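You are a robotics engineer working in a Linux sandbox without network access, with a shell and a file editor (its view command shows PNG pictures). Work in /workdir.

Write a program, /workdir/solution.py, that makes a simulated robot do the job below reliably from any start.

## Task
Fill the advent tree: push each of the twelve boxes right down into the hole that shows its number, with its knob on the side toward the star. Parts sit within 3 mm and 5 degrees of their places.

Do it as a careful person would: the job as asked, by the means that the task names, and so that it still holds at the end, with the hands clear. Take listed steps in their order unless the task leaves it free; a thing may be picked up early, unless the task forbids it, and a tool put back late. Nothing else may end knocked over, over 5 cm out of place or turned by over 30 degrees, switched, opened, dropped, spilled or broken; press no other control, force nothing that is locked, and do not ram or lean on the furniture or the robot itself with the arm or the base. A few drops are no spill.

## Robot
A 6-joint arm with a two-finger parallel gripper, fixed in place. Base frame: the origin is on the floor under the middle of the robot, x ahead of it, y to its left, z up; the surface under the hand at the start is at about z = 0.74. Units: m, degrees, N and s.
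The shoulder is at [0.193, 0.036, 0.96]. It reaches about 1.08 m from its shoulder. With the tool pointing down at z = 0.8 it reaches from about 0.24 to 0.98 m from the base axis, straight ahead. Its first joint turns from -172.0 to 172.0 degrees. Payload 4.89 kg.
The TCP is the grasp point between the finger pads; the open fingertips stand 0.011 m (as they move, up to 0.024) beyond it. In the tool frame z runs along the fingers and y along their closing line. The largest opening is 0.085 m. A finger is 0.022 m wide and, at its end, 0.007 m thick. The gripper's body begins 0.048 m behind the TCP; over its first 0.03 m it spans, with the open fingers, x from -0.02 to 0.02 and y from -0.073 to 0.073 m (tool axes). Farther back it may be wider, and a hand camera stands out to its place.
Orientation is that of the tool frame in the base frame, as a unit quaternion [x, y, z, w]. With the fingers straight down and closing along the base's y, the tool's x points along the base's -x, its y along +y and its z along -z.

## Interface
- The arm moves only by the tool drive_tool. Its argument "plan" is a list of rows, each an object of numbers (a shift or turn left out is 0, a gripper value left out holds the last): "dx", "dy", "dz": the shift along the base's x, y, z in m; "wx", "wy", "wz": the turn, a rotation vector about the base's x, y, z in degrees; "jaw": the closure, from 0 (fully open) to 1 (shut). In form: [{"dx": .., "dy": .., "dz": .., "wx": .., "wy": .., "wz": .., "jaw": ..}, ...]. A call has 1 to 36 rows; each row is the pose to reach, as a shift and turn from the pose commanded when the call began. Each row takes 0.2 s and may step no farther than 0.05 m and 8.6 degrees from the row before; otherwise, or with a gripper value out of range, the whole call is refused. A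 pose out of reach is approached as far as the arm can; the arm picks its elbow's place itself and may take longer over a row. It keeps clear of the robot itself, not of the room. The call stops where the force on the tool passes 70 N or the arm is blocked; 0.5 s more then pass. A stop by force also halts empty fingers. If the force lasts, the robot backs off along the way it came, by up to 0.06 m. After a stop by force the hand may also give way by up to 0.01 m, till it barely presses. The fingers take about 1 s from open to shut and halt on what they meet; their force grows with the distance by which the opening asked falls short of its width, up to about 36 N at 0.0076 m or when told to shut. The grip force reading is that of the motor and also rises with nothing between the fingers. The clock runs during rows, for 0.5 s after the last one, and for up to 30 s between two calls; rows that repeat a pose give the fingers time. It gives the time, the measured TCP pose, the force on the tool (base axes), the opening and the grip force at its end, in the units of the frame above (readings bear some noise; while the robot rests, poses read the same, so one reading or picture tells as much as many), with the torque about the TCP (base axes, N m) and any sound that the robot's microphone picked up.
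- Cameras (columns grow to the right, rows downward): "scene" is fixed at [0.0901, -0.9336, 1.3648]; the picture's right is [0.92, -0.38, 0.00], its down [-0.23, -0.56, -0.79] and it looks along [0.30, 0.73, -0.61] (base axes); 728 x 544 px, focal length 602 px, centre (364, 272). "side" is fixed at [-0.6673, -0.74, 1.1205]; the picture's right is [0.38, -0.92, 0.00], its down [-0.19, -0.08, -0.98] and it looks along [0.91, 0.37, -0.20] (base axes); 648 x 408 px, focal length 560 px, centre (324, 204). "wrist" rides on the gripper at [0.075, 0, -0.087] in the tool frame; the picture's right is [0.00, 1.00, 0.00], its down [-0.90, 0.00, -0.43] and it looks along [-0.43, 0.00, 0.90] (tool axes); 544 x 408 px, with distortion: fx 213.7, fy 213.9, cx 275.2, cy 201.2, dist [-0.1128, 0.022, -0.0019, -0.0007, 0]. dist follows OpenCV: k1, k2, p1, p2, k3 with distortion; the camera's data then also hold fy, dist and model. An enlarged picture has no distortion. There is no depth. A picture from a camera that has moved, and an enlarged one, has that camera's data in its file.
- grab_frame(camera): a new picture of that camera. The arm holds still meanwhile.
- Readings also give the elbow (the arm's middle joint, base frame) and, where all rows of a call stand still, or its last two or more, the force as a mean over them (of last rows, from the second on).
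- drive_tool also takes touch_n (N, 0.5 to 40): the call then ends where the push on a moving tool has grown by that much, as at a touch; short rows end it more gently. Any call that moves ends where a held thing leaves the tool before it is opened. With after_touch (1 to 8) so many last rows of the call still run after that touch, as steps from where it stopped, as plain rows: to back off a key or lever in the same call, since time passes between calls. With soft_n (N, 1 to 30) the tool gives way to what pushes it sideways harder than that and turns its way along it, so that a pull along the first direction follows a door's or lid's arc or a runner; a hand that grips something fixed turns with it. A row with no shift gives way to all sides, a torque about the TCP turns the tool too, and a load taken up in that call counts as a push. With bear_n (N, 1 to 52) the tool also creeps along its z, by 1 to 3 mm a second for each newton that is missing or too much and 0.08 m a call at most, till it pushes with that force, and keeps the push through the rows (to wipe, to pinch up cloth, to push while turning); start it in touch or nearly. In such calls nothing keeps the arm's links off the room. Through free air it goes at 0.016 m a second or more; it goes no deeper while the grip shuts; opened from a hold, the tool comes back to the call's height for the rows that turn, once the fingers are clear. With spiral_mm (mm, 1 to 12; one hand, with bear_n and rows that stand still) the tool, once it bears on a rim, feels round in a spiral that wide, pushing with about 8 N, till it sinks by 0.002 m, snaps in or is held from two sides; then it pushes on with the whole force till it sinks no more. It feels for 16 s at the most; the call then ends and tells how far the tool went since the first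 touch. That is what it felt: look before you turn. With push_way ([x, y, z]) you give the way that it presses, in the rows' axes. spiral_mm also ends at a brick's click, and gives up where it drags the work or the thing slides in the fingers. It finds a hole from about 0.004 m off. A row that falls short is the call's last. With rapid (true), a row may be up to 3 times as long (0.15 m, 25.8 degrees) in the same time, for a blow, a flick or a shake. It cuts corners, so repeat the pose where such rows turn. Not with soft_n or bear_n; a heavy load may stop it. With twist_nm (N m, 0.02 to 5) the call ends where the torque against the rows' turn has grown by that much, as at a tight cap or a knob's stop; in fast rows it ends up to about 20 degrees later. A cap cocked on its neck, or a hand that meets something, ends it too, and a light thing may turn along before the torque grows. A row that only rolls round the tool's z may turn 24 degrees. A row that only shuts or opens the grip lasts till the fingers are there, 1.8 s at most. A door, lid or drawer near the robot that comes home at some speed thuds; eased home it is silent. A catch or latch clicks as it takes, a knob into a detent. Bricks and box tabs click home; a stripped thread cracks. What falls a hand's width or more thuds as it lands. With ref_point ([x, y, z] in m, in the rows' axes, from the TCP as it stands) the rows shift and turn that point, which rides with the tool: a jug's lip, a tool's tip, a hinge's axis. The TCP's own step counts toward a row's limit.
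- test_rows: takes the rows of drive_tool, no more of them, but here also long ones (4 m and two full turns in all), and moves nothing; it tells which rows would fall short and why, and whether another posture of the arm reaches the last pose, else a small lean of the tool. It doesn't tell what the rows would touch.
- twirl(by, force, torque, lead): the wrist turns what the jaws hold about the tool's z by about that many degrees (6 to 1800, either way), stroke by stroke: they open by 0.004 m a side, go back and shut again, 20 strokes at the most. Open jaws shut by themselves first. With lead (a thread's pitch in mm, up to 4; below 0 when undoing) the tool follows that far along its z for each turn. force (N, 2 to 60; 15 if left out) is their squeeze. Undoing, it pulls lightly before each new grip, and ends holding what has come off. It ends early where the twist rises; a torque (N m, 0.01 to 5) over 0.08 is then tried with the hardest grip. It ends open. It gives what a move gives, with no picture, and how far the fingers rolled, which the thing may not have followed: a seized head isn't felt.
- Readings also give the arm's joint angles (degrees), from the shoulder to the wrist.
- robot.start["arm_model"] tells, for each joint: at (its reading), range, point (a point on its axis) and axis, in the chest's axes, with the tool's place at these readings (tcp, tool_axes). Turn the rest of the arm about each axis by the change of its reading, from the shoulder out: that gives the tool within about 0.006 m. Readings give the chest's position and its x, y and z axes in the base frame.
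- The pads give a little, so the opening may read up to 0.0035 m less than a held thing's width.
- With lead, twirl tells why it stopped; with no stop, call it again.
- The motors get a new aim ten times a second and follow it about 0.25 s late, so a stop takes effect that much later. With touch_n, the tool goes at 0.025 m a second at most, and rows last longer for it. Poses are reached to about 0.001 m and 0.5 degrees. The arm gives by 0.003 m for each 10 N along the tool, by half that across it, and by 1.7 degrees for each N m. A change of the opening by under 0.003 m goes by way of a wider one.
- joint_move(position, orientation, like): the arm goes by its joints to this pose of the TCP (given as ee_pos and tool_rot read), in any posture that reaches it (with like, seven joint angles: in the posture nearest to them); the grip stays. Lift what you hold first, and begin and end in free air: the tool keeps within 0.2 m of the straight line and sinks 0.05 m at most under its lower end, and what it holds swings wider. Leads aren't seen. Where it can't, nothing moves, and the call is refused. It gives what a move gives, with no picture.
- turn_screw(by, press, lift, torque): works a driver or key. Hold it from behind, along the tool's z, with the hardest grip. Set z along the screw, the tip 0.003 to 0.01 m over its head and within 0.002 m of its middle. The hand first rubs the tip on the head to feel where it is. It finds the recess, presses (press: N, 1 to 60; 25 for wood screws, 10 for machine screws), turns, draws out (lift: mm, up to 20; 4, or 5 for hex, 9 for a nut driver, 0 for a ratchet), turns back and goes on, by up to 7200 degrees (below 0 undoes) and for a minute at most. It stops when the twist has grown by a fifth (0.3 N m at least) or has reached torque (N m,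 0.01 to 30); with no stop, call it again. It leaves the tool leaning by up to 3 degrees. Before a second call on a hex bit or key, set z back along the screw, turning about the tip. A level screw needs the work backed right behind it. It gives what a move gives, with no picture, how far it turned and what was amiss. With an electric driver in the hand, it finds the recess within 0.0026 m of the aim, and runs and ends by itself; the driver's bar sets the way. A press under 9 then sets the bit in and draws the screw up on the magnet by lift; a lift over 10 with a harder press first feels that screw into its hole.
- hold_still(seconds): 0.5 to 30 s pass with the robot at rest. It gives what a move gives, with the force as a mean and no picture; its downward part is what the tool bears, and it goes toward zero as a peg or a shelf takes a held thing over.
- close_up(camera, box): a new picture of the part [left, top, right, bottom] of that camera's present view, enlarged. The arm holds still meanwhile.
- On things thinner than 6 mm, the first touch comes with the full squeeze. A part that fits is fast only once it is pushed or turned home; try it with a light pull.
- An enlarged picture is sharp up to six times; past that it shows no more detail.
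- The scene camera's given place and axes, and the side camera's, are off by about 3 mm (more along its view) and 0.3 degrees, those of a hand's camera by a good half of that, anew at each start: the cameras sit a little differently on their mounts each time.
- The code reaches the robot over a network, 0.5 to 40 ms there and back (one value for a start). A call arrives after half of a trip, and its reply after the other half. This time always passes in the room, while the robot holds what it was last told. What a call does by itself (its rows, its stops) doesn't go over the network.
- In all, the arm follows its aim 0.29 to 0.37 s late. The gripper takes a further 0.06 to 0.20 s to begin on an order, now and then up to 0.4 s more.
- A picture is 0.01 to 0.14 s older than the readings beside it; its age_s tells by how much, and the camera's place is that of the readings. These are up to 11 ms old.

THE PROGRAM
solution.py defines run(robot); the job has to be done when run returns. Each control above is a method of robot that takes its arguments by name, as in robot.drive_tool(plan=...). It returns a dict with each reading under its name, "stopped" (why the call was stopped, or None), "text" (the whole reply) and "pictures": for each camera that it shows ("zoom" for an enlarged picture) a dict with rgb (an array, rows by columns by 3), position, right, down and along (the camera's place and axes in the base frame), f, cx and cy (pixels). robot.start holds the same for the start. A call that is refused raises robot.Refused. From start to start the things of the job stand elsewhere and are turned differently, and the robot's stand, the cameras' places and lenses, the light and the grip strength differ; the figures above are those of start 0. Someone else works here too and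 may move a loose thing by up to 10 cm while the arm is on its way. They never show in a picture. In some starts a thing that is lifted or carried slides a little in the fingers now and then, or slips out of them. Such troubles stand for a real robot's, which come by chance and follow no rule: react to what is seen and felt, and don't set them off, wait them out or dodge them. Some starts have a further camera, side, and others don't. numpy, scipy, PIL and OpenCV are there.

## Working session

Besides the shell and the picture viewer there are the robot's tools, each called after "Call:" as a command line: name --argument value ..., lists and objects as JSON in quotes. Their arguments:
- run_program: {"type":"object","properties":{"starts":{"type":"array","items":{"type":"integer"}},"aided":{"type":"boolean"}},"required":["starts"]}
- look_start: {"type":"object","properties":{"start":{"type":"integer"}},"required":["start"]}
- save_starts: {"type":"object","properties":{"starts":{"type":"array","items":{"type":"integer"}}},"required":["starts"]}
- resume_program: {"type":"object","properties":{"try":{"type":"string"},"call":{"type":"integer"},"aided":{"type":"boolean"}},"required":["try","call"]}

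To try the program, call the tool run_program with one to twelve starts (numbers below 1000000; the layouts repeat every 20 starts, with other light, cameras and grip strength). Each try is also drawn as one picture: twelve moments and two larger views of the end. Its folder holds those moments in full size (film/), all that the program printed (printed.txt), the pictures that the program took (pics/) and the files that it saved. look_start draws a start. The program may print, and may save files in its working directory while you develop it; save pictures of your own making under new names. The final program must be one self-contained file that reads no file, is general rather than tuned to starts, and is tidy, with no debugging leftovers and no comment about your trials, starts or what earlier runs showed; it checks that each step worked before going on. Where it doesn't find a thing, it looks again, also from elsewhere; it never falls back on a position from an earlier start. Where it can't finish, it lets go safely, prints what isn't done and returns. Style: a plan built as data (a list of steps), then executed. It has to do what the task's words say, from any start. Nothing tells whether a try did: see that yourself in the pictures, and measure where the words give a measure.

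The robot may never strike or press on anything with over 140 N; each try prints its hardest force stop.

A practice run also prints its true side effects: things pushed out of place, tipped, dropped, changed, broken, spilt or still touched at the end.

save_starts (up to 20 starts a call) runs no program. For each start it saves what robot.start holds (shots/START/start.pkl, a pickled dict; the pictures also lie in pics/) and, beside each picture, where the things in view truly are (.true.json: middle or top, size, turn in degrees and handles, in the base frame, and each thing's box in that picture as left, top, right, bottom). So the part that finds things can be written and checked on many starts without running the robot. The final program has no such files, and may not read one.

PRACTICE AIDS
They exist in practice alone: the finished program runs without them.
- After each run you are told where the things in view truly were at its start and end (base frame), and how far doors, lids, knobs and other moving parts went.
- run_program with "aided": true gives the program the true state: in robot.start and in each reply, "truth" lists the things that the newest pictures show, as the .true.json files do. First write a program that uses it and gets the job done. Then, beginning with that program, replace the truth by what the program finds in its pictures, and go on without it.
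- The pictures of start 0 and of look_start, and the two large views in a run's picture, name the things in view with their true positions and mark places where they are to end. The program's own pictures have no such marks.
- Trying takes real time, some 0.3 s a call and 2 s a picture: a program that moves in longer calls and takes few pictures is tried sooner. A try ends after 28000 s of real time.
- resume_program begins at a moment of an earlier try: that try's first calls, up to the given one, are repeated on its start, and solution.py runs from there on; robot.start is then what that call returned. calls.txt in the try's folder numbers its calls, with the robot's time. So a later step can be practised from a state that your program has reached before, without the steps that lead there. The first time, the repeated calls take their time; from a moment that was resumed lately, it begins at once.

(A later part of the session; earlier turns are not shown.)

```bash
cd /workdir; cat dev/p2_vision.py
```

```text
# ---------------------------------------------------------------- seeing

class Picture:
    """A picture, its camera's pose and the blocks that stand in its view."""

    def __init__(self, data, mount=np.eye(4), blocks=()):
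        axes = np.column_stack([data["right"], data["down"], data["along"]])
        self.given = frame(data["position"], Rotation.from_matrix(axes).as_rotvec(degrees=True))
        self.pose = self.given @ mount
        self.eye = self.pose[:3, 3]
        self.rgb = np.float32(data["rgb"])
        self.focal = np.array([data["f"], data.get("fy", data["f"])])
        self.centre = np.array([data["cx"], data["cy"]])
        self.distortion = data.get("dist", (0, 0))[:2]
        self.blocks = list(blocks)

    def pixels(self, local):
        """Where points that are given in the camera's frame fall in the picture."""
        slope = local[..., :2] / np.maximum(local[..., 2:], 1e-6)
        square = np.minimum((slope ** 2).sum(axis=-1, keepdims=True), 4)
        slope *= 1 + self.distortion[0] * square + self.distortion[1] * square ** 2
        return np.float32(np.clip(slope * self.focal + self.centre, -9, 9999))

    def colours(self, points):
        """The colours at an array (rows by columns) of points; NaN outside the picture."""
        pixels = self.pixels(carry(inv(self.pose), points))
        return cv2.remap(self.rgb, pixels, None, cv2.INTER_LINEAR, borderValue=(np.nan,) * 3)

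    def pixel_size(self, point):
        """The length that one pixel spans at this point."""
        return max(carry(inv(self.pose), point)[2], 0.05) / self.focal[0]

    def hides(self, points, blocks=()):
        return hidden(points, self.eye, self.blocks + list(blocks))


def copper(colours):
    return colours[..., 0] - colours[..., 2] / 2


def rim_edge(profiles, step, pixel):
    """How strongly each profile steps off a copper rim; 1 is a plain edge."""
    sigma = max(0.2 * MM, 0.8 * pixel) / step
    slope = gaussian_filter1d(profiles, sigma, axis=1, order=1, mode="nearest") * sigma
    return norm(slope, axis=2) * np.where(copper(slope) < 0, 1, 0.3) / 5


def rim_band(profiles, step, pixel):
    """How much more like copper each profile is than its surroundings; 1 is a faint rim."""
    narrow, wide = (gaussian_filter1d(np.nan_to_num(copper(profiles)), max(sigma, pixel) / step, mode="nearest")
                    for sigma in (WALL / 4, WALL))
    return np.maximum(narrow - wide, 0) / 20


def ink_line(light_ink):
    """A measure of how strongly each profile crosses a thin line of ink; 1 is a plain line."""
    def measure(profiles, step, pixel):
        sigma = max(0.25 * MM, 0.7 * pixel) / step
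        level = profiles[..., :2].mean(axis=2) * (1 if light_ink else -1)
        smooth = gaussian_filter1d(level, sigma, axis=1, mode="nearest")
        bend = -gaussian_filter1d(smooth, sigma / 2, axis=1, order=2, mode="nearest", truncate=8)
        side = round(3 * sigma)
        wide = np.pad(smooth, ((0, 0), (side, side)), mode="edge")
        ridge = smooth - np.maximum(wide[:, :-2 * side], wide[:, 2 * side:])
        return np.maximum(bend * sigma ** 2, 0) * np.clip(ridge / 6, 0, 1) / 4
    return measure


def scan(picture, pose, outline, measure, reach):
    """Offsets across the outline, and the measure there for each of its points."""
    pixel = picture.pixel_size(carry(pose, outline.points.mean(axis=0)))
    step = max(pixel / 3, reach / 40)
    inner = int(np.ceil(reach / step))
    spare = int(np.ceil(max(MM, 3 * pixel) / step))
    offsets = np.arange(-inner - spare, inner + spare + 1) * step
    across = outline.points[:, None] + outline.normals[:, None] * offsets[:, None]
    along = np.cross(outline.normals, (0, 0, 1))[:, None] * 0.45 * MM
    profiles = np.mean([picture.colours(carry(pose, across + k * along)) for k in (-1, 0, 1)], axis=0)
    strength = np.nan_to_num(measure(profiles, step, pixel))
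    return offsets[spare:-spare], strength[:, spare:-spare]


def visible(picture, pose, outline, blocks, outward=MM):
    """The part of the outline that is in the picture and not behind anything."""
    points = carry(pose, outline.points[:, None] + outline.normals[:, None] * [[-MM], [outward]])
    keep = (np.isfinite(picture.colours(points)[..., 0]) & ~picture.hides(points, blocks)).all(axis=1)
    return Outline(outline.points[keep], outline.normals[keep])


def slide_onto(picture, pose, outline, measure, reach):
    """The pose, shifted and turned in its plane to where most of the outline finds an edge."""
    offsets, strength = scan(picture, pose, outline, measure, 1.6 * reach)
    step = offsets[1] - offsets[0]
    strength = gaussian_filter1d(strength, 0.4 * MM / step, axis=1)
    strength /= strength.max(axis=1, keepdims=True) + 0.5
    middle = outline.points.mean(axis=0)
    lever = np.cross(outline.points - middle, outline.normals)[:, 2]
    turns = np.linspace(-0.6, 0.6, 21) * reach / max(abs(lever).max(), 0.02)
    shifts = offsets[abs(offsets) <= reach]
    votes = []
    for axis in (0, 1):
        rows = np.flatnonzero(outline.normals[:, axis])
        moved = turns[:, None, None] * lever[rows] + shifts[:, None] * outline.normals[rows, axis]
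        columns = np.clip(np.rint((moved - offsets[0]) / step).astype(int), 0, len(offsets) - 1)
        votes.append(strength[rows, columns].sum(axis=2))
    best = np.argmax(votes[0].max(axis=1) + votes[1].max(axis=1))
    shift = [shifts[vote[best].argmax()] for vote in votes] + [0]
    return pose @ frame(middle + shift, (0, 0, np.degrees(turns[best]))) @ frame(-middle)


def snap(picture, pose, outline, measure, reaches, leeway):
    """Fit the outline's pose to the picture.

    The leeway says how far the pose may be off, in its three shifts and its three turns.
    """
    start, firmness = pose, 0.2 * MM / np.r_[leeway[:3], np.radians(leeway[3:])]
    rows = np.arange(len(outline.points))
    for reach in reaches:
        offsets, strength = scan(picture, pose, outline, measure, reach)
        peak = strength[:, 1:-1].argmax(axis=1) + 1
        before, top, after = (strength[rows, peak + k] for k in (-1, 0, 1))
        found = (top > 1) & (top >= before) & (top >= after)
        fine = (before - after) / np.minimum(before - 2 * top + after, -1e-9) / 2
        miss = np.where(found, offsets[peak] + fine * (offsets[1] - offsets[0]), 0)
        ray = outline.points - carry(inv(pose), picture.eye)
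        across = outline.normals.copy()
        across[:, 2] = -(ray * outline.normals).sum(axis=1) / ray[:, 2]
        slopes = np.hstack([across, np.cross(outline.points, across)])
        gone = inv(start) @ pose
        gone = np.r_[gone[:3, 3], np.radians(turn_of(gone))]
        change = np.zeros(6)
        for scale in np.array([1, 0.5, 0.25, 0.15, 0.15]) * reach:
            weights = found / (1 + ((miss - slopes @ change) / scale) ** 2)
            change = np.linalg.solve(slopes.T * weights @ slopes + np.diag(firmness ** 2),
                                     slopes.T * weights @ miss - firmness ** 2 * gone)
        pose = pose @ frame(change[:3], np.degrees(change[3:]))
    close = found & (abs(miss - slopes @ change) < 0.25 * MM)
    return Fit(pose, min(close[outline.normals[:, axis] != 0].sum()
                         / max(np.count_nonzero(outline.normals[:, axis]), 8) for axis in (0, 1)))


def fit_tree(picture, guess, blocks=(), level=True):
    """Fit the rim near a guess; if level, the guess's height and tilt are known to be right."""
    bands = visible(picture, guess, RIM_MIDDLE, blocks)
    if len(bands.points) < 30:
        return Fit(guess, 0.0)
    pose = slide_onto(picture, guess, bands, rim_band, 7 * MM)
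    leeway = (0.1, 0.1, 0.3 * MM, 0.05, 0.05, 30) if level else (0.1, 0.1, 0.1, 10, 10, 30)
    reaches = (2, 1.5, 0.8, 0.6) if level else (2.5, 2, 1.5, 1, 0.8, 0.6)
    edges = visible(picture, pose, RIM, blocks, outward=0)
    return snap(picture, pose, edges, rim_edge, np.array(reaches) * MM, leeway)


def spot_tree(picture, middle, size):
    """The pose and score of the best match of the rim's pattern in a level square round a point."""
    step = 2 * MM
    fine = copper(picture.colours(grid(size, size, step / 2) + middle))
    seen = np.isfinite(fine)
    fine = np.float32(np.log(np.maximum(np.where(seen, fine, 60), 0) + 30))
    ridges = cv2.GaussianBlur(fine, (0, 0), 1.5) - cv2.GaussianBlur(fine, (0, 0), 5)
    ridges /= np.sqrt(cv2.GaussianBlur(ridges ** 2, (0, 0), 12) + 0.03 ** 2)
    ridges = np.ascontiguousarray((ridges * seen)[::2, ::2])
    points = grid(0.28, 0.28, step / 2)
    rim = np.float32(over_holes(points, WALL) & ~over_holes(points))
    pattern = (cv2.GaussianBlur(rim, (0, 0), 1.8) - cv2.GaussianBlur(rim, (0, 0), 5))[::2, ::2]
    pattern = pattern / abs(pattern).sum()
    half = len(pattern) // 2
    best = Fit(None, -1.0)
    for angle in np.arange(0, 360, 2.5):
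        turned = cv2.warpAffine(pattern, cv2.getRotationMatrix2D((half, half), angle, 1), pattern.shape)
        _, score, _, (u, v) = cv2.minMaxLoc(cv2.filter2D(ridges, -1, turned, borderType=cv2.BORDER_CONSTANT))
        if score > best.support:
            shift = np.array([u - len(ridges) // 2, len(ridges) // 2 - v, 0]) * step
            best = Fit(frame(middle + shift, (0, 0, angle)), score)
    return best


def likeness(picture, pose, light_ink, heights, is_seen):
    """How much the print round a pose's origin looks like each number, from -1 to 1."""
    points = grid(28 * MM, 19 * MM, 0.4 * MM)
    colours = picture.colours(carry(pose, points))
    seen = np.isfinite(colours[..., 0]) & is_seen(carry(pose, points))
    if seen[abs(points[..., 0]) < 6 * MM].mean() < 0.6:
        return np.zeros(len(NUMBERS))
    level = np.log(np.nan_to_num(colours[..., :2]).mean(axis=2) + 10) * (1 if light_ink else -1)
    mask, kernel = np.float32(seen), np.ones((13, 13))
    level = cv2.GaussianBlur(level * mask, (0, 0), 0.8) / (cv2.GaussianBlur(mask, (0, 0), 0.8) + 1e-6)
    lowest = cv2.erode(np.where(seen, level, np.float32(9)), kernel)
    ink = (level - cv2.dilate(np.where(seen, lowest, np.float32(-9)), kernel))[seen]
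    return np.array([np.corrcoef(ink, numeral(number, points, heights[number > 9])[seen])[0, 1]
                     for number in NUMBERS])


def read_floor(picture, tree, hole):
    """How much the print on a hole's floor looks like each number."""
    eye = carry(inv(tree), picture.eye)

    def is_seen(points):
        local = carry(inv(tree), points)
        at_rim = local + (eye - local) * HOLE_DEPTH / (eye[2] + HOLE_DEPTH)
        return over_hole(local, hole, -MM) & over_hole(at_rim, hole, -MM) & ~picture.hides(points)

    place = tree @ frame((hole.x, hole.y + 10 * MM, -HOLE_DEPTH))
    return likeness(picture, place, False, (14.8 * MM, 14.8 * MM), is_seen)


def fit_border(picture, guess, width, light_ink, slide=0.0, reaches=(2.5, 1.5, 0.8, 0.5, 0.5)):
    """Fit the line that is printed round a lid, near a guess."""
    measure, border = ink_line(light_ink), rectangle(0, 0, *border_size(width), 1.2 * MM)
    pose = guess
    for stage in (reaches[:-2], reaches[-2:]):
        outline = visible(picture, pose, border, [knob_block(pose)])
        if len(outline.points) < 30 or carry(inv(pose), picture.eye)[2] < 0.03:
            return Fit(guess, 0.0)
        if slide and pose is guess:
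            pose = slide_onto(picture, pose, outline, measure, slide)
        pose, support = snap(picture, pose, outline, measure, np.array(stage) * MM,
                             (0.03, 0.03, 0.03, 30, 30, 30))
    return Fit(pose, support)


def read_lid(picture, border, width, light_ink, least=0.8):
    """The box whose lid has this fitted border, by its number; None if that is not plain."""
    boxes = []
    for lid in (border.pose, border.pose @ frame(turn=(0, 0, 180))) if border.support > 0.7 else ():
        scores = likeness(picture, lid @ frame((0, -6.9 * MM, 0)), light_ink, (16 * MM, 13.5 * MM),
                          lambda points, lid=lid: ~picture.hides(points, [knob_block(lid)]))
        if scores.max() > least and scores.max() - np.sort(scores)[-2] > 0.03:
            face = carry(lid, grid(width - 2 * MM, BOX_LENGTH - 2 * MM, MM))
            colour = np.nanmedian(picture.colours(face)[~picture.hides(face, [knob_block(lid)])], axis=0)
            boxes.append(Box(NUMBERS[scores.argmax()], lid, width, light_ink, colour, scores.max() * border.support))
    return max(boxes, key=lambda box: box.score, default=None)


def refit_box(picture, box, guess, slide, least=0.65):
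    """A known box as it shows near a guess of its pose; None if it is not there."""
    border = fit_border(picture, guess, box.width, box.light_ink, slide)
    seen = read_lid(picture, border, box.width, box.light_ink, least)
    return seen._replace(colour=box.colour) if seen and seen.number == box.number else None


def parallelogram(hull):
    """The corners of the smallest parallelogram round these points, clockwise in the picture."""
    angles = np.radians(np.arange(180))
    normals = np.column_stack([np.cos(angles), np.sin(angles)])
    low, high = (hull @ normals.T).min(axis=0), (hull @ normals.T).max(axis=0)
    sine = np.sin(angles - angles[:, None])
    area = np.where(sine > 0.6, np.outer(high - low, high - low) / np.maximum(sine, 0.6), np.inf)
    i, j = np.unravel_index(area.argmin(), area.shape)
    sides = np.array([[low[i], high[i], high[i], low[i]], [low[j], low[j], high[j], high[j]]])
    return np.linalg.solve(normals[[i, j]], sides).T


def ink_loops(picture, pixel):
    """The corners of everything that may be a lid's border line, and whether its ink is light."""
    levels = np.log(cv2.GaussianBlur(picture.rgb[..., :2], (0, 0), max(0.5, 0.12 * MM / pixel)) + 12)
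    kernel = cv2.getStructuringElement(cv2.MORPH_ELLIPSE, (2 * max(2, round(0.8 * MM / pixel)) + 1,) * 2)
    for light_ink, operation in ((True, cv2.MORPH_TOPHAT), (False, cv2.MORPH_BLACKHAT)):
        lines = cv2.morphologyEx(levels, operation, kernel).max(axis=2)
        for contrast in (0.2, 0.32, 0.5, 0.75):
            marks = cv2.morphologyEx(np.uint8(lines > contrast), cv2.MORPH_CLOSE, np.ones((3, 3)))
            for contour in cv2.findContours(marks, cv2.RETR_LIST, cv2.CHAIN_APPROX_SIMPLE)[0]:
                hull = cv2.convexHull(contour)
                area = cv2.contourArea(hull)
                if (18 * MM) ** 2 < area * pixel ** 2 < (62 * MM) ** 2:
                    corners = parallelogram(hull[:, 0])
                    if area > 0.8 * cv2.contourArea(np.float32(corners)):
                        yield corners, light_ink


def lid_guesses(picture, corners):
    """The poses and widths of lids whose border would show these corners."""
    slopes = (corners - picture.centre) / picture.focal
    for width, first in product(sorted({hole.width for hole in HOLES}), (0, 1)):
        model = np.array([[-1, 1, 0], [1, 1, 0], [1, -1, 0], [-1, -1, 0]]) * np.r_[border_size(width) / 2, 0]
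        _, turns, shifts, _ = cv2.solvePnPGeneric(model, np.roll(slopes, first, axis=0), np.eye(3), None,
                                                  flags=cv2.SOLVEPNP_IPPE)
        for turn, shift in zip(turns, shifts):
            if np.isfinite([turn, shift]).all():
                yield picture.pose @ frame(shift.ravel(), np.degrees(turn.ravel())), width


def find_boxes(picture, lid_z):
    """The boxes whose lids show in an enlarged picture, at about this height."""
    size = np.array(picture.rgb.shape[1::-1])
    axis = picture.pose[:3, :3] @ np.r_[(size / 2 - picture.centre) / picture.focal, 1]
    pixel = picture.pixel_size(picture.eye + axis * (lid_z - picture.eye[2]) / axis[2])
    boxes, settled = [], []
    for corners, light_ink in ink_loops(picture, pixel):
        if any(norm(corners.mean(axis=0) - middle) * pixel < 10 * MM for middle in settled):
            continue
        fits = [read_lid(picture, fit_border(picture, pose, width, light_ink), width, light_ink)
                for pose, width in lid_guesses(picture, corners) if -0.045 < pose[2, 3] - lid_z < 0.065]
        fits = [box for box in fits if box and -0.03 < box.pose[2, 3] - lid_z < 0.06]
        if fits:
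            boxes.append(max(fits, key=lambda box: box.score))
            settled.append(corners.mean(axis=0))
    return boxes
```

```bash
cd /workdir; cat dev/p3_arm.py; cat dev/p4_job.py
```

```text
# ---------------------------------------------------------------- moving

class Arm:
    """The arm, its gripper and its camera."""

    def __init__(self, robot):
        self.robot, self.reading = robot, robot.start
        self.lens = Picture(robot.start["pictures"]["wrist"])
        self.camera = inv(self.pose) @ self.lens.given
        self.mount = np.eye(4)
        self.axis = np.array(robot.start["arm_model"]["point"][0][:2])
        x, y = self.pose[:2, 3] - self.axis
        first_joint = np.radians(robot.start["joint angles"][0])
        self.side_offset = y * np.cos(first_joint) - x * np.sin(first_joint)

    @property
    def pose(self):
        return frame(self.reading["ee_pos"], Rotation.from_quat(self.reading["tool_rot"]).as_rotvec(degrees=True))

    @property
    def gap(self):
        return self.reading["finger_gap"]

    def first_joint(self, pose):
        x, y = pose[:2, 3] - self.axis
        return np.degrees(np.arctan2(y, x) - np.arcsin(self.side_offset / max(np.hypot(x, y), 0.2)))

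    def last_joint(self, pose):
        """The wrist's angle at this pose, between -180 and 180 degrees."""
        swing = self.first_joint(pose) - self.first_joint(self.pose)
        return wrap(self.reading["joint angles"][-1] + swing - heading(pose) + heading(self.pose))

    def within_wrist_range(self, pose):
        """The pose, turned about the tool's axis as far as the wrist's stops ask for."""
        angle = self.last_joint(pose)
        return pose @ frame(turn=(0, 0, np.clip(angle, -WRIST_RANGE, WRIST_RANGE) - angle))

    def rows_to(self, target, pace):
        """Rows along a straight line to the target, round the way that the wrist allows."""
        start = self.pose
        spin = (self.reading["joint angles"][-1] + self.first_joint(target) - self.first_joint(start)
                - self.last_joint(target))
        shift = target[:3, 3] - start[:3, 3]
        swing = turn_of(frame(turn=(0, 0, -spin)) @ target @ inv(start))
        count = max(1, int(np.ceil(max(norm(shift) / pace, (abs(spin) + norm(swing)) / 8))))
        rows = []
        for share in np.arange(1, count + 1) / count:
            turn = turn_of(frame(turn=(0, 0, spin * share)) @ frame(turn=swing * share))
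            rows.append(dict(zip(("dx", "dy", "dz", "wx", "wy", "wz"), map(float, np.r_[shift * share, turn]))))
        return rows

    def move(self, target, pace=0.04, jaw=None, **options):
        """Go straight to a pose; gives the reason if the move was stopped."""
        for _ in range(8):
            rows = self.rows_to(target, pace)
            arrives = len(rows) <= 20
            rows = rows + rows[-1:] if arrives else rows[:20]
            if jaw is not None:
                rows[0] = dict(rows[0], jaw=jaw)
            self.reading = self.robot.drive_tool(plan=rows, **options)
            if arrives or self.reading["stopped"]:
                return self.reading["stopped"]
        return "the arm does not get nearer"

    def set_jaw(self, jaw):
        self.reading = self.robot.drive_tool(plan=[{"jaw": jaw}])

    def reaches(self, *poses):
        """Whether the arm can go through these poses."""
        self.robot.test_rows(plan=self.rows_to(poses[-1], 1.0)[-1:])
        return True

    def look(self, points):
        """An enlarged picture that takes in these points."""
        pixels = self.lens.pixels(carry(inv(self.pose @ self.camera @ self.mount), points)).reshape(-1, 2)
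        size = np.array(self.lens.rgb.shape[1::-1])
        low = np.clip(np.floor(pixels.min(axis=0)), 0, size - 40)
        high = np.clip(np.ceil(pixels.max(axis=0)), low + 40, size)
        reply = self.robot.close_up(camera="wrist", box=[int(edge) for edge in (*low, *high)])
        return Picture(reply["pictures"]["zoom"], self.mount, finger_blocks(self.pose, self.gap))


def patch(pose, width, length):
    """Points that span a rectangle round a pose's origin."""
    return carry(pose, np.array(list(product((-0.5, 0, 0.5), (-0.5, 0, 0.5), (0,)))) * (width, length, 0))


def spiral(rings):
    """Cells of a square lattice, ring by ring round its middle."""
    cells = product(range(-rings, rings + 1), repeat=2)
    return sorted(cells, key=lambda cell: (max(map(abs, cell)), np.arctan2(cell[1], cell[0])))


# ---------------------------------------------------------------- the job

class Job:
    """What is known of the tree and the boxes, and the steps that work on them."""

    def __init__(self, robot):
        self.robot, self.arm = robot, Arm(robot)
        self.tree = None
        self.holes = {}
        self.boxes = {}
        self.last_seen = {}
        self.seated = set()
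        self.held = None

    # ---- places

    @property
    def travel_z(self):
        """The tool's height at which a held box clears every knob."""
        rim = TABLE_Z + 0.04 if self.tree is None else self.tree[2, 3]
        return rim + 0.082

    @property
    def loose_lid_z(self):
        return self.tree[2, 3] - TREE_HEIGHT + BOX_HEIGHT

    def seat(self, number):
        """The pose of a box that is right down in its hole."""
        hole = self.holes[number]
        return self.tree @ frame((hole.x, hole.y, BOX_HEIGHT - HOLE_DEPTH))

    def viewpoint(self, place, height, back=0.0, pitch=0.0):
        """The tool's pose with the camera this high over a place, and this far along its -y."""
        tool = levelled(place) @ frame(turn=(pitch, 0, 0)) @ HAND_DOWN
        tool[:3, 3] = carry(levelled(place), (0, -back, height)) - tool[:3, :3] @ self.arm.camera[:3, 3]
        radius = norm(tool[:2, 3])
        tool[:2, 3] *= np.clip(radius, *VIEW_RADII) / radius
        return self.arm.within_wrist_range(tool)

    def travel(self, target, jaw=None):
        """Go up, across and down to a pose."""
        high = max(self.travel_z, min(self.arm.pose[2, 3], target[2, 3]))
        path = [at_height(self.arm.pose, high)] if self.arm.pose[2, 3] < high - 5 * MM else []
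        path += [at_height(target, high)] if target[2, 3] < high - 12 * MM else []
        for pose in path + [target]:
            stopped = self.arm.move(pose, jaw=jaw if pose is target else None)
            if stopped:
                raise Trouble(f"the move was {stopped}")

    # ---- the tree

    def view_tree(self, guess, turn=0.0, pitch=0.0):
        """A picture of the whole tree from the side of its foot, or turned and pitched from there."""
        place = guess @ frame(turn=(0, 0, turn))
        self.travel(self.viewpoint(place, 0.24, 0.24 * np.tan(np.radians(22 + pitch)), pitch))
        return self.arm.look(patch(guess, 0.22, 0.24))

    def tree_guesses(self):
        """Rough poses of the tree: from the cameras as they stand, then from places round about."""
        middle = np.r_[self.arm.pose[:2, 3], self.travel_z - 0.082]
        for camera in ("wrist", "scene"):
            yield spot_tree(Picture(self.robot.grab_frame(camera=camera)["pictures"][camera]), middle, 1.2)
        bearing = np.degrees(np.arctan2(middle[1], middle[0]))
        for turn in (0, 30, -30, 60, -60):
            place = frame(turn=(0, 0, bearing + turn - 90)) @ frame((0, 0.62, middle[2]))
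            self.travel(self.viewpoint(place, 0.36, 0.1))
            picture = Picture(self.robot.grab_frame(camera="wrist")["pictures"]["wrist"])
            yield spot_tree(picture, place[:3, 3], 0.8)

    def find_tree(self):
        for guess in self.tree_guesses():
            if guess.support > 0.45:
                picture = self.view_tree(guess.pose)
                fit = fit_tree(picture, spot_tree(picture, guess.pose[:3, 3], 0.3).pose, level=False)
                if fit.support > 0.5 and lean(fit.pose) < 3:
                    self.tree = levelled(fit.pose)
                    return
        raise Trouble("no picture shows the tree")

    def calibrate(self):
        """Find how the hand's camera really sits, from views of the tree from several sides."""
        views = []
        for turn, pitch in ((0, 16), (60, 0), (0, -14), (-60, 0), (0, 0)):
            picture = self.view_tree(self.tree, turn, pitch)
            fit = fit_tree(picture, self.tree, level=False)
            if fit.support < 0.5:
                self.find_tree()
                raise Trouble("the tree was not where it had been seen")
            views.append((picture.given, inv(picture.pose) @ fit.pose))

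        def misfit(x):
            mount, tree = frame(x[:3], x[3:6]), frame(x[6:9], (0, 0, x[9])) @ self.tree
            gaps = [inv(tree) @ given @ mount @ seen for given, seen in views]
            return np.concatenate([np.r_[gap[:3, 3] / (0.2 * MM), turn_of(gap) / 0.06] for gap in gaps]
                                  + [x[:3] / (3 * MM), x[3:6] / 0.3])

        best = least_squares(misfit, np.zeros(10), x_scale=[MM] * 3 + [0.1] * 3 + [MM] * 3 + [0.1])
        if abs(best.fun[:-6]).max() > 6:
            raise Trouble("the views of the tree do not agree")
        self.arm.mount = frame(best.x[:3], best.x[3:6])
        self.tree = frame(best.x[6:9], (0, 0, best.x[9])) @ self.tree

    def seated_blocks(self):
        return [block for number in self.seated
                for block in box_blocks(self.seat(number), self.holes[number].width)]

    def follow_tree(self, picture, blocks=()):
        """The tree as this picture shows it; it is loose, so every look corrects its place."""
        fit = fit_tree(picture, self.tree, self.seated_blocks() + list(blocks))
        if fit.support < 0.45:
            return None
        self.tree = at_height(levelled(fit.pose), self.tree[2, 3])
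        return fit.pose

    def read_holes(self):
        scores = np.zeros((len(HOLES), len(NUMBERS)))
        for back, height in ((0.1, 0.24), (0.04, 0.28), (0.14, 0.3)):
            self.travel(self.viewpoint(self.tree, height, back))
            picture = self.arm.look(patch(self.tree, 0.22, 0.24))
            tree = self.follow_tree(picture)
            if tree is None:
                self.find_tree()
                raise Trouble("the tree was not where it had been seen")
            scores = np.maximum(scores, [read_floor(picture, tree, hole) for hole in HOLES])
            places, numbers = linear_sum_assignment(-scores)
            if scores[places, numbers].min() > 0.65:
                self.holes = {NUMBERS[number]: HOLES[place] for place, number in zip(places, numbers)}
                return
        raise Trouble("the numbers in the holes cannot be read")

    # ---- finding boxes

    def note(self, boxes):
        for box in boxes:
            if box.width == self.holes[box.number].width:
                self.boxes[box.number] = box
                self.last_seen[box.number] = box.pose

    def search(self, wanted, near):
        """Look down on patch after patch round a place, till the wanted boxes have been seen."""
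        middle = frame(np.r_[near[:2, 3], self.loose_lid_z], (0, 0, heading(self.tree)))
        for lattice, back in ((middle, 0.0), (middle @ frame((0.085, 0.055, 0), (0, 0, 0)), 0.08)):
            for column, row in spiral(2):
                if all(number in self.boxes for number in wanted):
                    return
                place = lattice @ frame((0.17 * column, 0.11 * row, 0))
                self.travel(self.viewpoint(place, 0.28, back))
                self.note(find_boxes(self.arm.look(patch(place, 0.24, 0.18)), self.loose_lid_z))
        missing = [number for number in wanted if number not in self.boxes]
        if missing:
            raise Trouble(f"no picture shows the boxes {missing}")

    def find_all_boxes(self):
        self.search(NUMBERS, self.tree)

    def grip_for(self, box):
        return self.arm.within_wrist_range(box.pose @ KNOB_GRIP)

    def approach(self, number):
        """Bring the open hand over a box's knob, and give the box as it is seen from there."""
        for _ in range(4):
            self.search([number], self.last_seen.get(number, self.tree))
            box = self.boxes.pop(number)
            self.travel(self.grip_for(box) @ frame((0, 0, -0.052)), JAW_AJAR)
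            picture = self.arm.look(patch(box.pose, box.width + 0.04, BOX_LENGTH + 0.03))
            seen = fit_box(picture, box.pose, box.width, box.light_ink, slide=4 * MM)
            self.note([seen] if seen else find_boxes(picture, box.pose[2, 3]))
            if number in self.boxes:
                distance, angle = apart(box.pose, self.boxes[number].pose)
                if distance < 8 * MM and angle < 10:
                    return self.boxes[number]
        raise Trouble("the box does not stay where it was seen")

    # ---- handling a box

    def holding(self):
        return self.held is not None and 0.006 < self.arm.gap < 0.016

    def see_held(self):
        """Measure how the box sits in the fingers, and give it as it hangs now."""
        if not self.holding():
            raise Trouble(f"the fingers hold no knob (opening {self.arm.gap / MM:.1f} mm)")
        guess = self.arm.pose @ self.held.pose
        picture = self.arm.look(patch(guess @ frame((0, -0.004, 0)), self.held.width + 0.016, 0.052))
        for drop, turn, tip in product((0, 5), (0, 10, -10, 22, -22), (0, 12, -12)):
            knob = guess @ frame((0, KNOB_Y, -drop * MM), (tip, 0, turn))
            box = fit_box(picture, knob @ frame((0, -KNOB_Y, 0)), self.held.width, self.held.light_ink, 3 * MM, least=0.6)
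            if box and box.number == self.held.number:
                self.held = box._replace(pose=inv(self.arm.pose) @ box.pose)
                return box
        raise Trouble("the box cannot be made out in the fingers")

    def pick(self, number):
        box = self.approach(number)
        grip = self.grip_for(box)
        self.arm.move(grip, pace=0.005, touch_n=5)
        if apart(self.arm.pose, grip)[0] > 1.2 * MM:
            self.arm.move(grip, pace=0.005, touch_n=5)
        if apart(self.arm.pose, grip)[0] > 3 * MM:
            raise Trouble("the fingers do not get round the knob")
        self.arm.set_jaw(JAW_SHUT)
        self.held = box._replace(pose=inv(self.arm.pose) @ box.pose)
        self.see_held()
        del self.boxes[number]
        self.seated.discard(number)

    def offset_from(self, target, box):
        """How far, at most, a lower corner of the box is sideways from where the target puts it."""
        corners = patch(frame((0, 0, -BOX_HEIGHT)), box.width, BOX_LENGTH)
        return abs(carry(inv(target) @ box.pose, corners) - corners)[:, :2].max()

    def see_hole(self, number):
        """The held box and its seat, as they are seen from here."""
        box = self.see_held()
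        picture = self.arm.look(patch(self.seat(number) @ frame((0, -0.02, 0)), 0.15, 0.11))
        tree = self.follow_tree(picture, box_blocks(box.pose, box.width))
        if tree is None:
            return box, None
        return box, tree @ inv(self.tree) @ self.seat(number)

    def line_up(self, number):
        """Hold the box just over its hole, square to it."""
        self.travel(at_height(self.seat(number) @ inv(self.held.pose), self.travel_z))
        for attempt in range(8):
            box, seat = self.see_hole(number)
            if seat is None:
                self.find_tree()
                self.travel(at_height(self.seat(number) @ inv(self.held.pose), self.travel_z))
                continue
            target = raised(seat, HOLE_DEPTH + 4 * MM)
            distance, angle = apart(target, box.pose)
            offset = self.offset_from(target, box)
            if distance < 2.5 * MM and angle < 0.8 and offset < (0.6 + 0.1 * attempt) * MM:
                return seat
            if offset > 8 * MM:
                target = raised(seat, HOLE_DEPTH + 0.026)
            stopped = self.arm.move(target @ inv(self.held.pose), pace=0.01)
            if stopped:
                raise Trouble(f"the move was {stopped}")
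        raise Trouble("the box does not line up with its hole")

    def push_home(self, number):
        for _ in range(4):
            self.line_up(number)
            self.arm.move(raised(self.arm.pose, -HOLE_DEPTH - 0.012), pace=0.004, touch_n=8)
            box, seat = self.see_hole(number)
            if seat is not None and (inv(seat) @ box.pose)[2, 3] < 0.8 * MM:
                return
        raise Trouble("the box does not go down into its hole")

    def let_go(self):
        self.arm.set_jaw(JAW_AJAR)
        self.held = None
        self.arm.move(at_height(self.arm.pose, max(self.travel_z, self.arm.pose[2, 3])), pace=0.02)

    def fill_hole(self, number):
        if number in self.seated:
            return
        self.pick(number)
        self.push_home(number)
        self.let_go()
        self.seated.add(number)

    def make_safe(self):
        """After trouble: set down what is held, open the hand and raise it."""
        if self.holding():
            self.travel(raised(self.last_seen[self.held.number], 0.012) @ inv(self.held.pose))
            self.arm.move(raised(self.arm.pose, -0.02), pace=0.004, touch_n=4)
        elif self.held:
            self.last_seen[self.held.number] = self.arm.pose
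            self.boxes.pop(self.held.number, None)
        self.let_go()

    def inspect(self):
        """See for every box that it shows its hole's number and sits right down in it."""
        good = set()
        for row in sorted({hole.y for hole in HOLES}):
            place = self.tree @ frame((0, row, 0))
            self.travel(self.viewpoint(place, 0.22, 0.06))
            picture = self.arm.look(patch(place, 0.21, 0.11))
            tree = self.follow_tree(picture)
            if tree is None:
                self.find_tree()
                raise Trouble("the tree was not where it had been seen")
            for number in (number for number, hole in self.holes.items() if hole.y == row):
                seat = tree @ inv(self.tree) @ self.seat(number)
                for light_ink in (True, False):
                    box = fit_box(picture, seat, self.holes[number].width, light_ink, 2 * MM, (1, 0.7, 0.5, 0.5))
                    if box and box.number == number and np.all(np.less(apart(seat, box.pose), (2 * MM, 3))):
                        good.add(number)
        self.seated = good

    def withdraw(self):
        self.travel(self.viewpoint(self.tree, 0.3, 0.1), JAW_WIDE)


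# ---------------------------------------------------------------- the plan

Step = namedtuple("Step", "title action arguments tries vital", defaults=((), 3, False))


def build_plan():
    fill = [Step(f"put box {number} into its hole", Job.fill_hole, (number,), 5) for number in NUMBERS]
    check = [Step("check every box", Job.inspect)]
    return [Step("find the tree", Job.find_tree, vital=True),
            Step("calibrate the hand's camera", Job.calibrate, vital=True),
            Step("read the numbers in the holes", Job.read_holes, vital=True),
            Step("find the boxes", Job.find_all_boxes, tries=1),
            *fill, *check, *fill,
            Step("withdraw the hand", Job.withdraw)]


def execute(job, step):
    for _ in range(step.tries):
        try:
            step.action(job, *step.arguments)
            return True
        except (Trouble, job.robot.Refused) as trouble:
            print(f"{step.title}: {trouble}")
            job.make_safe()
    return False


def run(robot):
    job = Job(robot)
    for step in build_plan():
        if not execute(job, step) and step.vital:
            break
    missing = [number for number in NUMBERS if number not in job.seated]
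    print(f"Not done: the boxes {missing} are not in their holes." if missing
          else "Done: all twelve boxes sit right down in their holes.")
```

```bash
cd /workdir; cat dev/t3.py; echo ------; cat dev/lg.py; echo ------; cat dev/trace.py; echo ------; cat dev/x1.py; echo -----; diff dev/v1/p2_vision.py dev/p2_vision.py | head -150; ls /tmp/cases.pkl; ls runs/008_start2 runs/008_start2/pics | head -40
```

```text
from lg import *
from sol import *
import time
cases=[]
for run in ('008_start2','008_start5','008_start6','008_start8'):
    L,E=load(run); P={e[1]:e for e in E if e[0]=='pic'}
    def picture(c):
        r=reading(L,c); T=frame(r['ee_pos'],Rotation.from_quat(r['tool_rot']).as_rotvec(degrees=True))
        return Picture(pic(run,c),P[c][2],finger_blocks(T,r['finger_gap']))
    known={}
    for e in E:
        if e[0]!='fallen': continue
        _,n,calls,truth,tree,seated,boxes=e
        if truth[0]['centre'][2]<0.5: continue
        cs=sorted(index(run)); k=cs.index(calls[0])
        own=[b for b in find_boxes(picture(cs[k-2]),0.777) if b.number==n]
        assert own,(run,n)
        others=[b for m,bb in boxes.items() for b in box_blocks(bb[1],bb[2],2*MM)]
        for m in seated:
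            h=HOLES[m-1]; others+=box_blocks(tree@frame((h.x,h.y,0.002)),h.width,2*MM)
        cases.append(dict(run=run,n=n,calls=calls,truth=truth[0],tree=tree,own=own[0],others=others,seated=seated,
            data=[(pic(run,c),P[c][2],picture(c).blocks) for c in calls]))
        print(run,n,own[0].colour,own[0].score,truth[0]['tilt'])
pickle.dump(cases,open('/tmp/cases.pkl','wb'))
------
import pickle, cv2, numpy as np, sys, glob, json, functools
sys.path.insert(0,'/workdir/dev')
from mont import mont
def load(run):
    return pickle.load(open('/workdir/runs/%s/log.pkl'%run,'rb'))
@functools.lru_cache(None)
def index(run):
    calls=[int(l.split()[0]) for l in open('/workdir/runs/%s/calls.txt'%run) if 'close_up' in l or 'grab_frame' in l]
    files=sorted((f for f in glob.glob('/workdir/runs/%s/pics/*.png'%run) if '/000_' not in f),key=lambda f:int(f.split('/')[-1].split('_')[0]))
    assert len(calls)==len(files),(len(calls),len(files))
    return dict(zip(calls,files))
def pic(run,i,cam='wrist'):
    f=index(run)[i] if i else '/workdir/runs/%s/pics/000_%s.png'%(run,cam)
    return dict(json.load(open(f[:-3]+'json')),rgb=cv2.imread(f)[...,::-1].copy())
def reading(L,i):
    while 'ee_pos' not in L[i][2]: i-=1
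    return L[i][2]
if __name__=='__main__':
    run=sys.argv[1]; cols=int(sys.argv[2])
    ims=[]
    for a in sys.argv[3:]:
        if ':' in a: run,a=a.split(':')
        im=pic(run,int(a))['rgb'][...,::-1].copy(); cv2.putText(im,a,(5,25),0,0.9,(255,255,0),2); ims.append(im)
    mont(ims,cols,"/workdir/m1.png",size=None if cols<4 else (400,330))
------


# ==== development tracing ====
import pickle, time, traceback
np.set_printoptions(suppress=True, linewidth=200, precision=2)
_LOG = []
_EV = []
def _s(M): return str(np.r_[M[:3,3]*1000, turn_of(M)])
def _n(): return '#%d' % (len(_LOG)-1)
class _Rec:
    def __init__(s, r): s.r = r; s.start = r.start; s.Refused = r.Refused; _LOG.append(('start', {}, s._strip(r.start)))
    def _strip(s, rep):
        rep = dict(rep)
        if rep.get('pictures'):
            rep['pictures'] = {c: dict(p, rgb=None) for c, p in rep['pictures'].items()}
        return rep
    def __getattr__(s, name):
        def call(**k):
            rep = getattr(s.r, name)(**k); _LOG.append((name, k, s._strip(rep)))
            for p in (rep.get('pictures') or {}).values(): p['call'] = len(_LOG)-1
            if 'ee_pos' in rep:
                tail = [l for l in rep['text'][rep['text'].find('chest axes'):].split('\n')[1:] if l != rep['stopped'] and 'truth' not in l[:8]]
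                tail += [l for l in rep['text'].split('\n') if 'sound' in l or 'hear' in l]
                if rep['stopped'] or tail or abs(np.array(rep['force'])).max() > 4:
                    why = (rep['stopped'] or '').split(';')[0].replace('the force on the tool changed by as much as was asked', 'TOUCH')
                    print('   %s t=%s' % (_n(), rep['t']), why, [t[:150] for t in tail] or '', 'F', rep['force'], 'gap', rep['finger_gap'], rep['ee_pos'])
            return rep
        return call
def _wrap(cls, name, after):
    if not hasattr(cls, name): return
    f = getattr(cls, name)
    def g(self, *a, **k):
        r = f(self, *a, **k); after(self, r, *a); return r
    setattr(cls, name, g)
_t0 = time.time()
def _pic(p, r, data, mount=np.eye(4), blocks=()):
    p.call = data.get('call', 0); _EV.append(('pic', p.call, mount, [tuple(b) for b in blocks]))
_wrap(Picture, '__init__', _pic)
_wrap(Job, 'find_tree', lambda j, r: print(_n(), 'tree', _s(j.tree)))
_wrap(Job, 'calibrate', lambda j, r: print(_n(), 'mount', _s(j.arm.mount), 'tree', _s(j.tree)))
_wrap(Job, 'read_holes', lambda j, r: print(_n(), 'holes', [HOLES.index(j.holes[n])+1 for n in NUMBERS]))
_wrap(Job, 'note', lambda j, r, bs: bs and print('  ', _n(), 'saw', ' '.join('%d:%s l%.0f h%.0f s%.2f' % (b.number, (b.pose[:3,3]*1000).round(), lean(b.pose), heading(b.pose), b.score) for b in bs)))
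_wrap(Job, 'pick', lambda j, r, n: j.held and print(_n(), 'picked', n, 't', j.arm.reading['t'], 'real %.0f' % (time.time()-_t0), 'q6', j.arm.reading['joint angles'][-1], 'gap', j.arm.gap, 'hand', _s(KNOB_GRIP @ j.held.pose)))
_wrap(Job, 'see_hole', lambda j, r, n: print('  ', _n(), 'rel', None if r[1] is None else _s(inv(r[1]) @ r[0].pose), 'hand', _s(KNOB_GRIP @ j.held.pose), 's%.2f' % r[0].score, 'tree', (j.tree[:2,3]*1000).round(1), '%.2f' % heading(j.tree), 'sup %.2f' % _sup[0]))
_wrap(Job, 'inspect', lambda j, r: print(_n(), 'seated', sorted(j.seated)))
_sup = [0]
_ft = fit_tree
def fit_tree(picture, guess, blocks=(), *a, **k):
    r = _ft(picture, guess, blocks, *a, **k); _sup[0] = r.support
    _EV.append(('tree', picture.call, guess, [tuple(b) for b in blocks], a, k, tuple(r))); return r
_run = run
def run(robot):
    try:
        _run(_Rec(robot))
    except Exception:
        traceback.print_exc(); print(traceback.format_exc())
    finally:
        print('real %.0f s' % (time.time()-_t0))
        pickle.dump((_LOG, _EV), open('log.pkl', 'wb'))
------


# ==== experiment: fallen boxes ====
def run(robot):
    rng = np.random.default_rng(int(abs(robot.start['ee_pos'][0])*1e4))
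    job = Job(robot); arm = job.arm
    for step in build_plan()[:4]: execute(job, step)
    for dx in (0.1, 0.6, 0.9):
        r = robot.test_rows(plan=[dict(dx=dx/2, dz=-0.1), dict(dx=dx, dz=-0.1, wx=50)])
        print({k: v for k, v in r.items() if k != 'truth'})
    k = int(rng.integers(0, 7)) 
    order = list(rng.permutation(12) + 1)
    for n in order[:k]: execute(job, Step('fill', Job.fill_hole, (int(n),), 3))
    for i, n in enumerate(map(int, order[k:])):
        try:
            job.pick(n)
            home = job.last_seen[n]
            if i < 3:
                spot = job.tree @ frame((rng.uniform(-0.09, 0.09), rng.uniform(-0.1, 0.1), 0), (0, 0, rng.uniform(-40, 40)))
                target = arm.within_wrist_range(at_height(spot @ KNOB_GRIP, job.travel_z))
                job.travel(at_height(arm.pose, job.travel_z))
                job.travel(target)
                arm.set_jaw(JAW_AJAR)
            else:
                job.travel(at_height(arm.pose, job.travel_z))
                to = job.tree[:2, 3] - home[:2, 3]
                yaw = np.degrees(np.arctan2(-to[0], to[1]))
                spot = frame(home[:3, 3], (0, 0, yaw))
                tool = arm.within_wrist_range(at_height(spot @ KNOB_GRIP, job.travel_z))
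                job.travel(tool)
                tilt = tool @ frame(turn=(0, -rng.uniform(62, 80), 0))
                print('cam up', (tilt @ arm.camera)[2, 3] - tilt[2, 3])
                if (tilt @ arm.camera)[2, 3] - tilt[2, 3] < 0.05: tilt = tool @ inv(inv(tool) @ tilt)
                tilt = raised(tilt, 0.02)
                print('tilt', arm.move(tilt), apart(arm.pose, tilt), arm.reading['joint angles'])
                arm.set_jaw(JAW_AJAR)
                spot = arm.pose @ job.held.pose
                arm.move(raised(arm.pose, 0.04))
            job.held = None
            place = frame(np.r_[spot[:2, 3], 0.775], (0, 0, heading(job.tree)))
            calls = []
            job.travel(job.viewpoint(place, 0.28, 0.03), JAW_WIDE)
            calls.append(arm.look(patch(place, 0.2, 0.16)).call)
            truth = [t for t in _LOG[-1][2].get('truth', []) if t['name'].split()[1] == 'zero one two three four five six seven eight nine ten eleven twelve'.split()[n]]
            if truth: place[:2, 3] = truth[0]['centre'][:2]
            for turn in (0, 90, 180, 270):
                job.travel(job.viewpoint(place @ frame(turn=(0, 0, turn)), 0.2, 0.14))
                calls.append(arm.look(patch(place, 0.14, 0.14)).call)
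            print('FALLEN', n, calls, truth)
            _EV.append(('fallen', n, calls, truth, job.tree, sorted(job.seated), {m: tuple(b) for m, b in job.boxes.items()}))
        except Trouble as t:
            print('trouble', t); job.make_safe()
-----
47a48,54
> def rim_band(profiles, step, pixel):
>     """How much more like copper each profile is than its surroundings; 1 is a faint rim."""
>     narrow, wide = (gaussian_filter1d(np.nan_to_num(copper(profiles)), max(sigma, pixel) / step, mode="nearest")
>                     for sigma in (WALL / 4, WALL))
>     return np.maximum(narrow - wide, 0) / 20
> 
> 
76c83
< def visible(picture, pose, outline, blocks):
---
> def visible(picture, pose, outline, blocks, outward=MM):
78c85
<     points = carry(pose, outline.points[:, None] + outline.normals[:, None] * [[-MM], [MM]])
---
>     points = carry(pose, outline.points[:, None] + outline.normals[:, None] * [[-MM], [outward]])
135c142
< def fit_tree(picture, guess, blocks=(), reach=7 * MM, level=True):
---
> def fit_tree(picture, guess, blocks=(), level=True):
137,138c144,145
<     outline = visible(picture, guess, RIM, blocks)
<     if len(outline.points) < 30:
---
>     bands = visible(picture, guess, RIM_MIDDLE, blocks)
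>     if len(bands.points) < 30:
140c147
<     pose = slide_onto(picture, guess, outline, rim_edge, reach)
---
>     pose = slide_onto(picture, guess, bands, rim_band, 7 * MM)
142,143c149,151
<     reaches = (1.5, 0.8, 0.6) if level else (2.5, 2, 1.5, 1, 0.8, 0.6)
<     return snap(picture, pose, outline, rim_edge, np.array(reaches) * MM, leeway)
---
>     reaches = (2, 1.5, 0.8, 0.6) if level else (2.5, 2, 1.5, 1, 0.8, 0.6)
>     edges = visible(picture, pose, RIM, blocks, outward=0)
>     return snap(picture, pose, edges, rim_edge, np.array(reaches) * MM, leeway)
199,200c207,208
< def fit_box(picture, guess, width, light_ink, slide=0.0, reaches=(2.5, 1.5, 0.8, 0.5, 0.5)):
<     """Fit a lid's border line near a guess and read its number; None if either fails."""
---
> def fit_border(picture, guess, width, light_ink, slide=0.0, reaches=(2.5, 1.5, 0.8, 0.5, 0.5)):
>     """Fit the line that is printed round a lid, near a guess."""
206c214
<             return None
---
>             return Fit(guess, 0.0)
211,212c219,223
<     if support < 0.7:
<         return None
---
>     return Fit(pose, support)
> 
> 
> def read_lid(picture, border, width, light_ink, least=0.8):
>     """The box whose lid has this fitted border, by its number; None if that is not plain."""
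214c225
<     for lid in (pose, pose @ frame(turn=(0, 0, 180))):
---
>     for lid in (border.pose, border.pose @ frame(turn=(0, 0, 180))) if border.support > 0.7 else ():
217,218c228,231
<         if scores.max() > 0.8 and scores.max() - np.sort(scores)[-2] > 0.03:
<             boxes.append(Box(NUMBERS[scores.argmax()], lid, width, light_ink, scores.max() * support))
---
>         if scores.max() > least and scores.max() - np.sort(scores)[-2] > 0.03:
>             face = carry(lid, grid(width - 2 * MM, BOX_LENGTH - 2 * MM, MM))
>             colour = np.nanmedian(picture.colours(face)[~picture.hides(face, [knob_block(lid)])], axis=0)
>             boxes.append(Box(NUMBERS[scores.argmax()], lid, width, light_ink, colour, scores.max() * border.support))
221a235,241
> def refit_box(picture, box, guess, slide, least=0.65):
>     """A known box as it shows near a guess of its pose; None if it is not there."""
>     border = fit_border(picture, guess, box.width, box.light_ink, slide)
>     seen = read_lid(picture, border, box.width, box.light_ink, least)
>     return seen._replace(colour=box.colour) if seen and seen.number == box.number else None
> 
> 
272,273c292,293
<         fits = [fit_box(picture, pose, width, light_ink) for pose, width in lid_guesses(picture, corners)
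<                 if -0.045 < pose[2, 3] - lid_z < 0.065]
---
>         fits = [read_lid(picture, fit_border(picture, pose, width, light_ink), width, light_ink)
>                 for pose, width in lid_guesses(picture, corners) if -0.045 < pose[2, 3] - lid_z < 0.065]
/tmp/cases.pkl
runs/008_start2:
calls.txt
film
film.png
log.pkl
pics
printed.txt
solution.py

runs/008_start2/pics:
000_scene.json
000_scene.png
000_side.json
000_side.png
000_wrist.json
000_wrist.png
001_wrist.json
001_wrist.png
004_zoom.json
004_zoom.png
006_zoom.json
006_zoom.png
009_zoom.json
009_zoom.png
011_zoom.json
011_zoom.png
014_zoom.json
014_zoom.png
016_zoom.json
016_zoom.png
018_zoom.json
018_zoom.png
021_zoom.json
021_zoom.png
023_zoom.json
023_zoom.png
026_zoom.json
026_zoom.png
028_zoom.json
028_zoom.png
```

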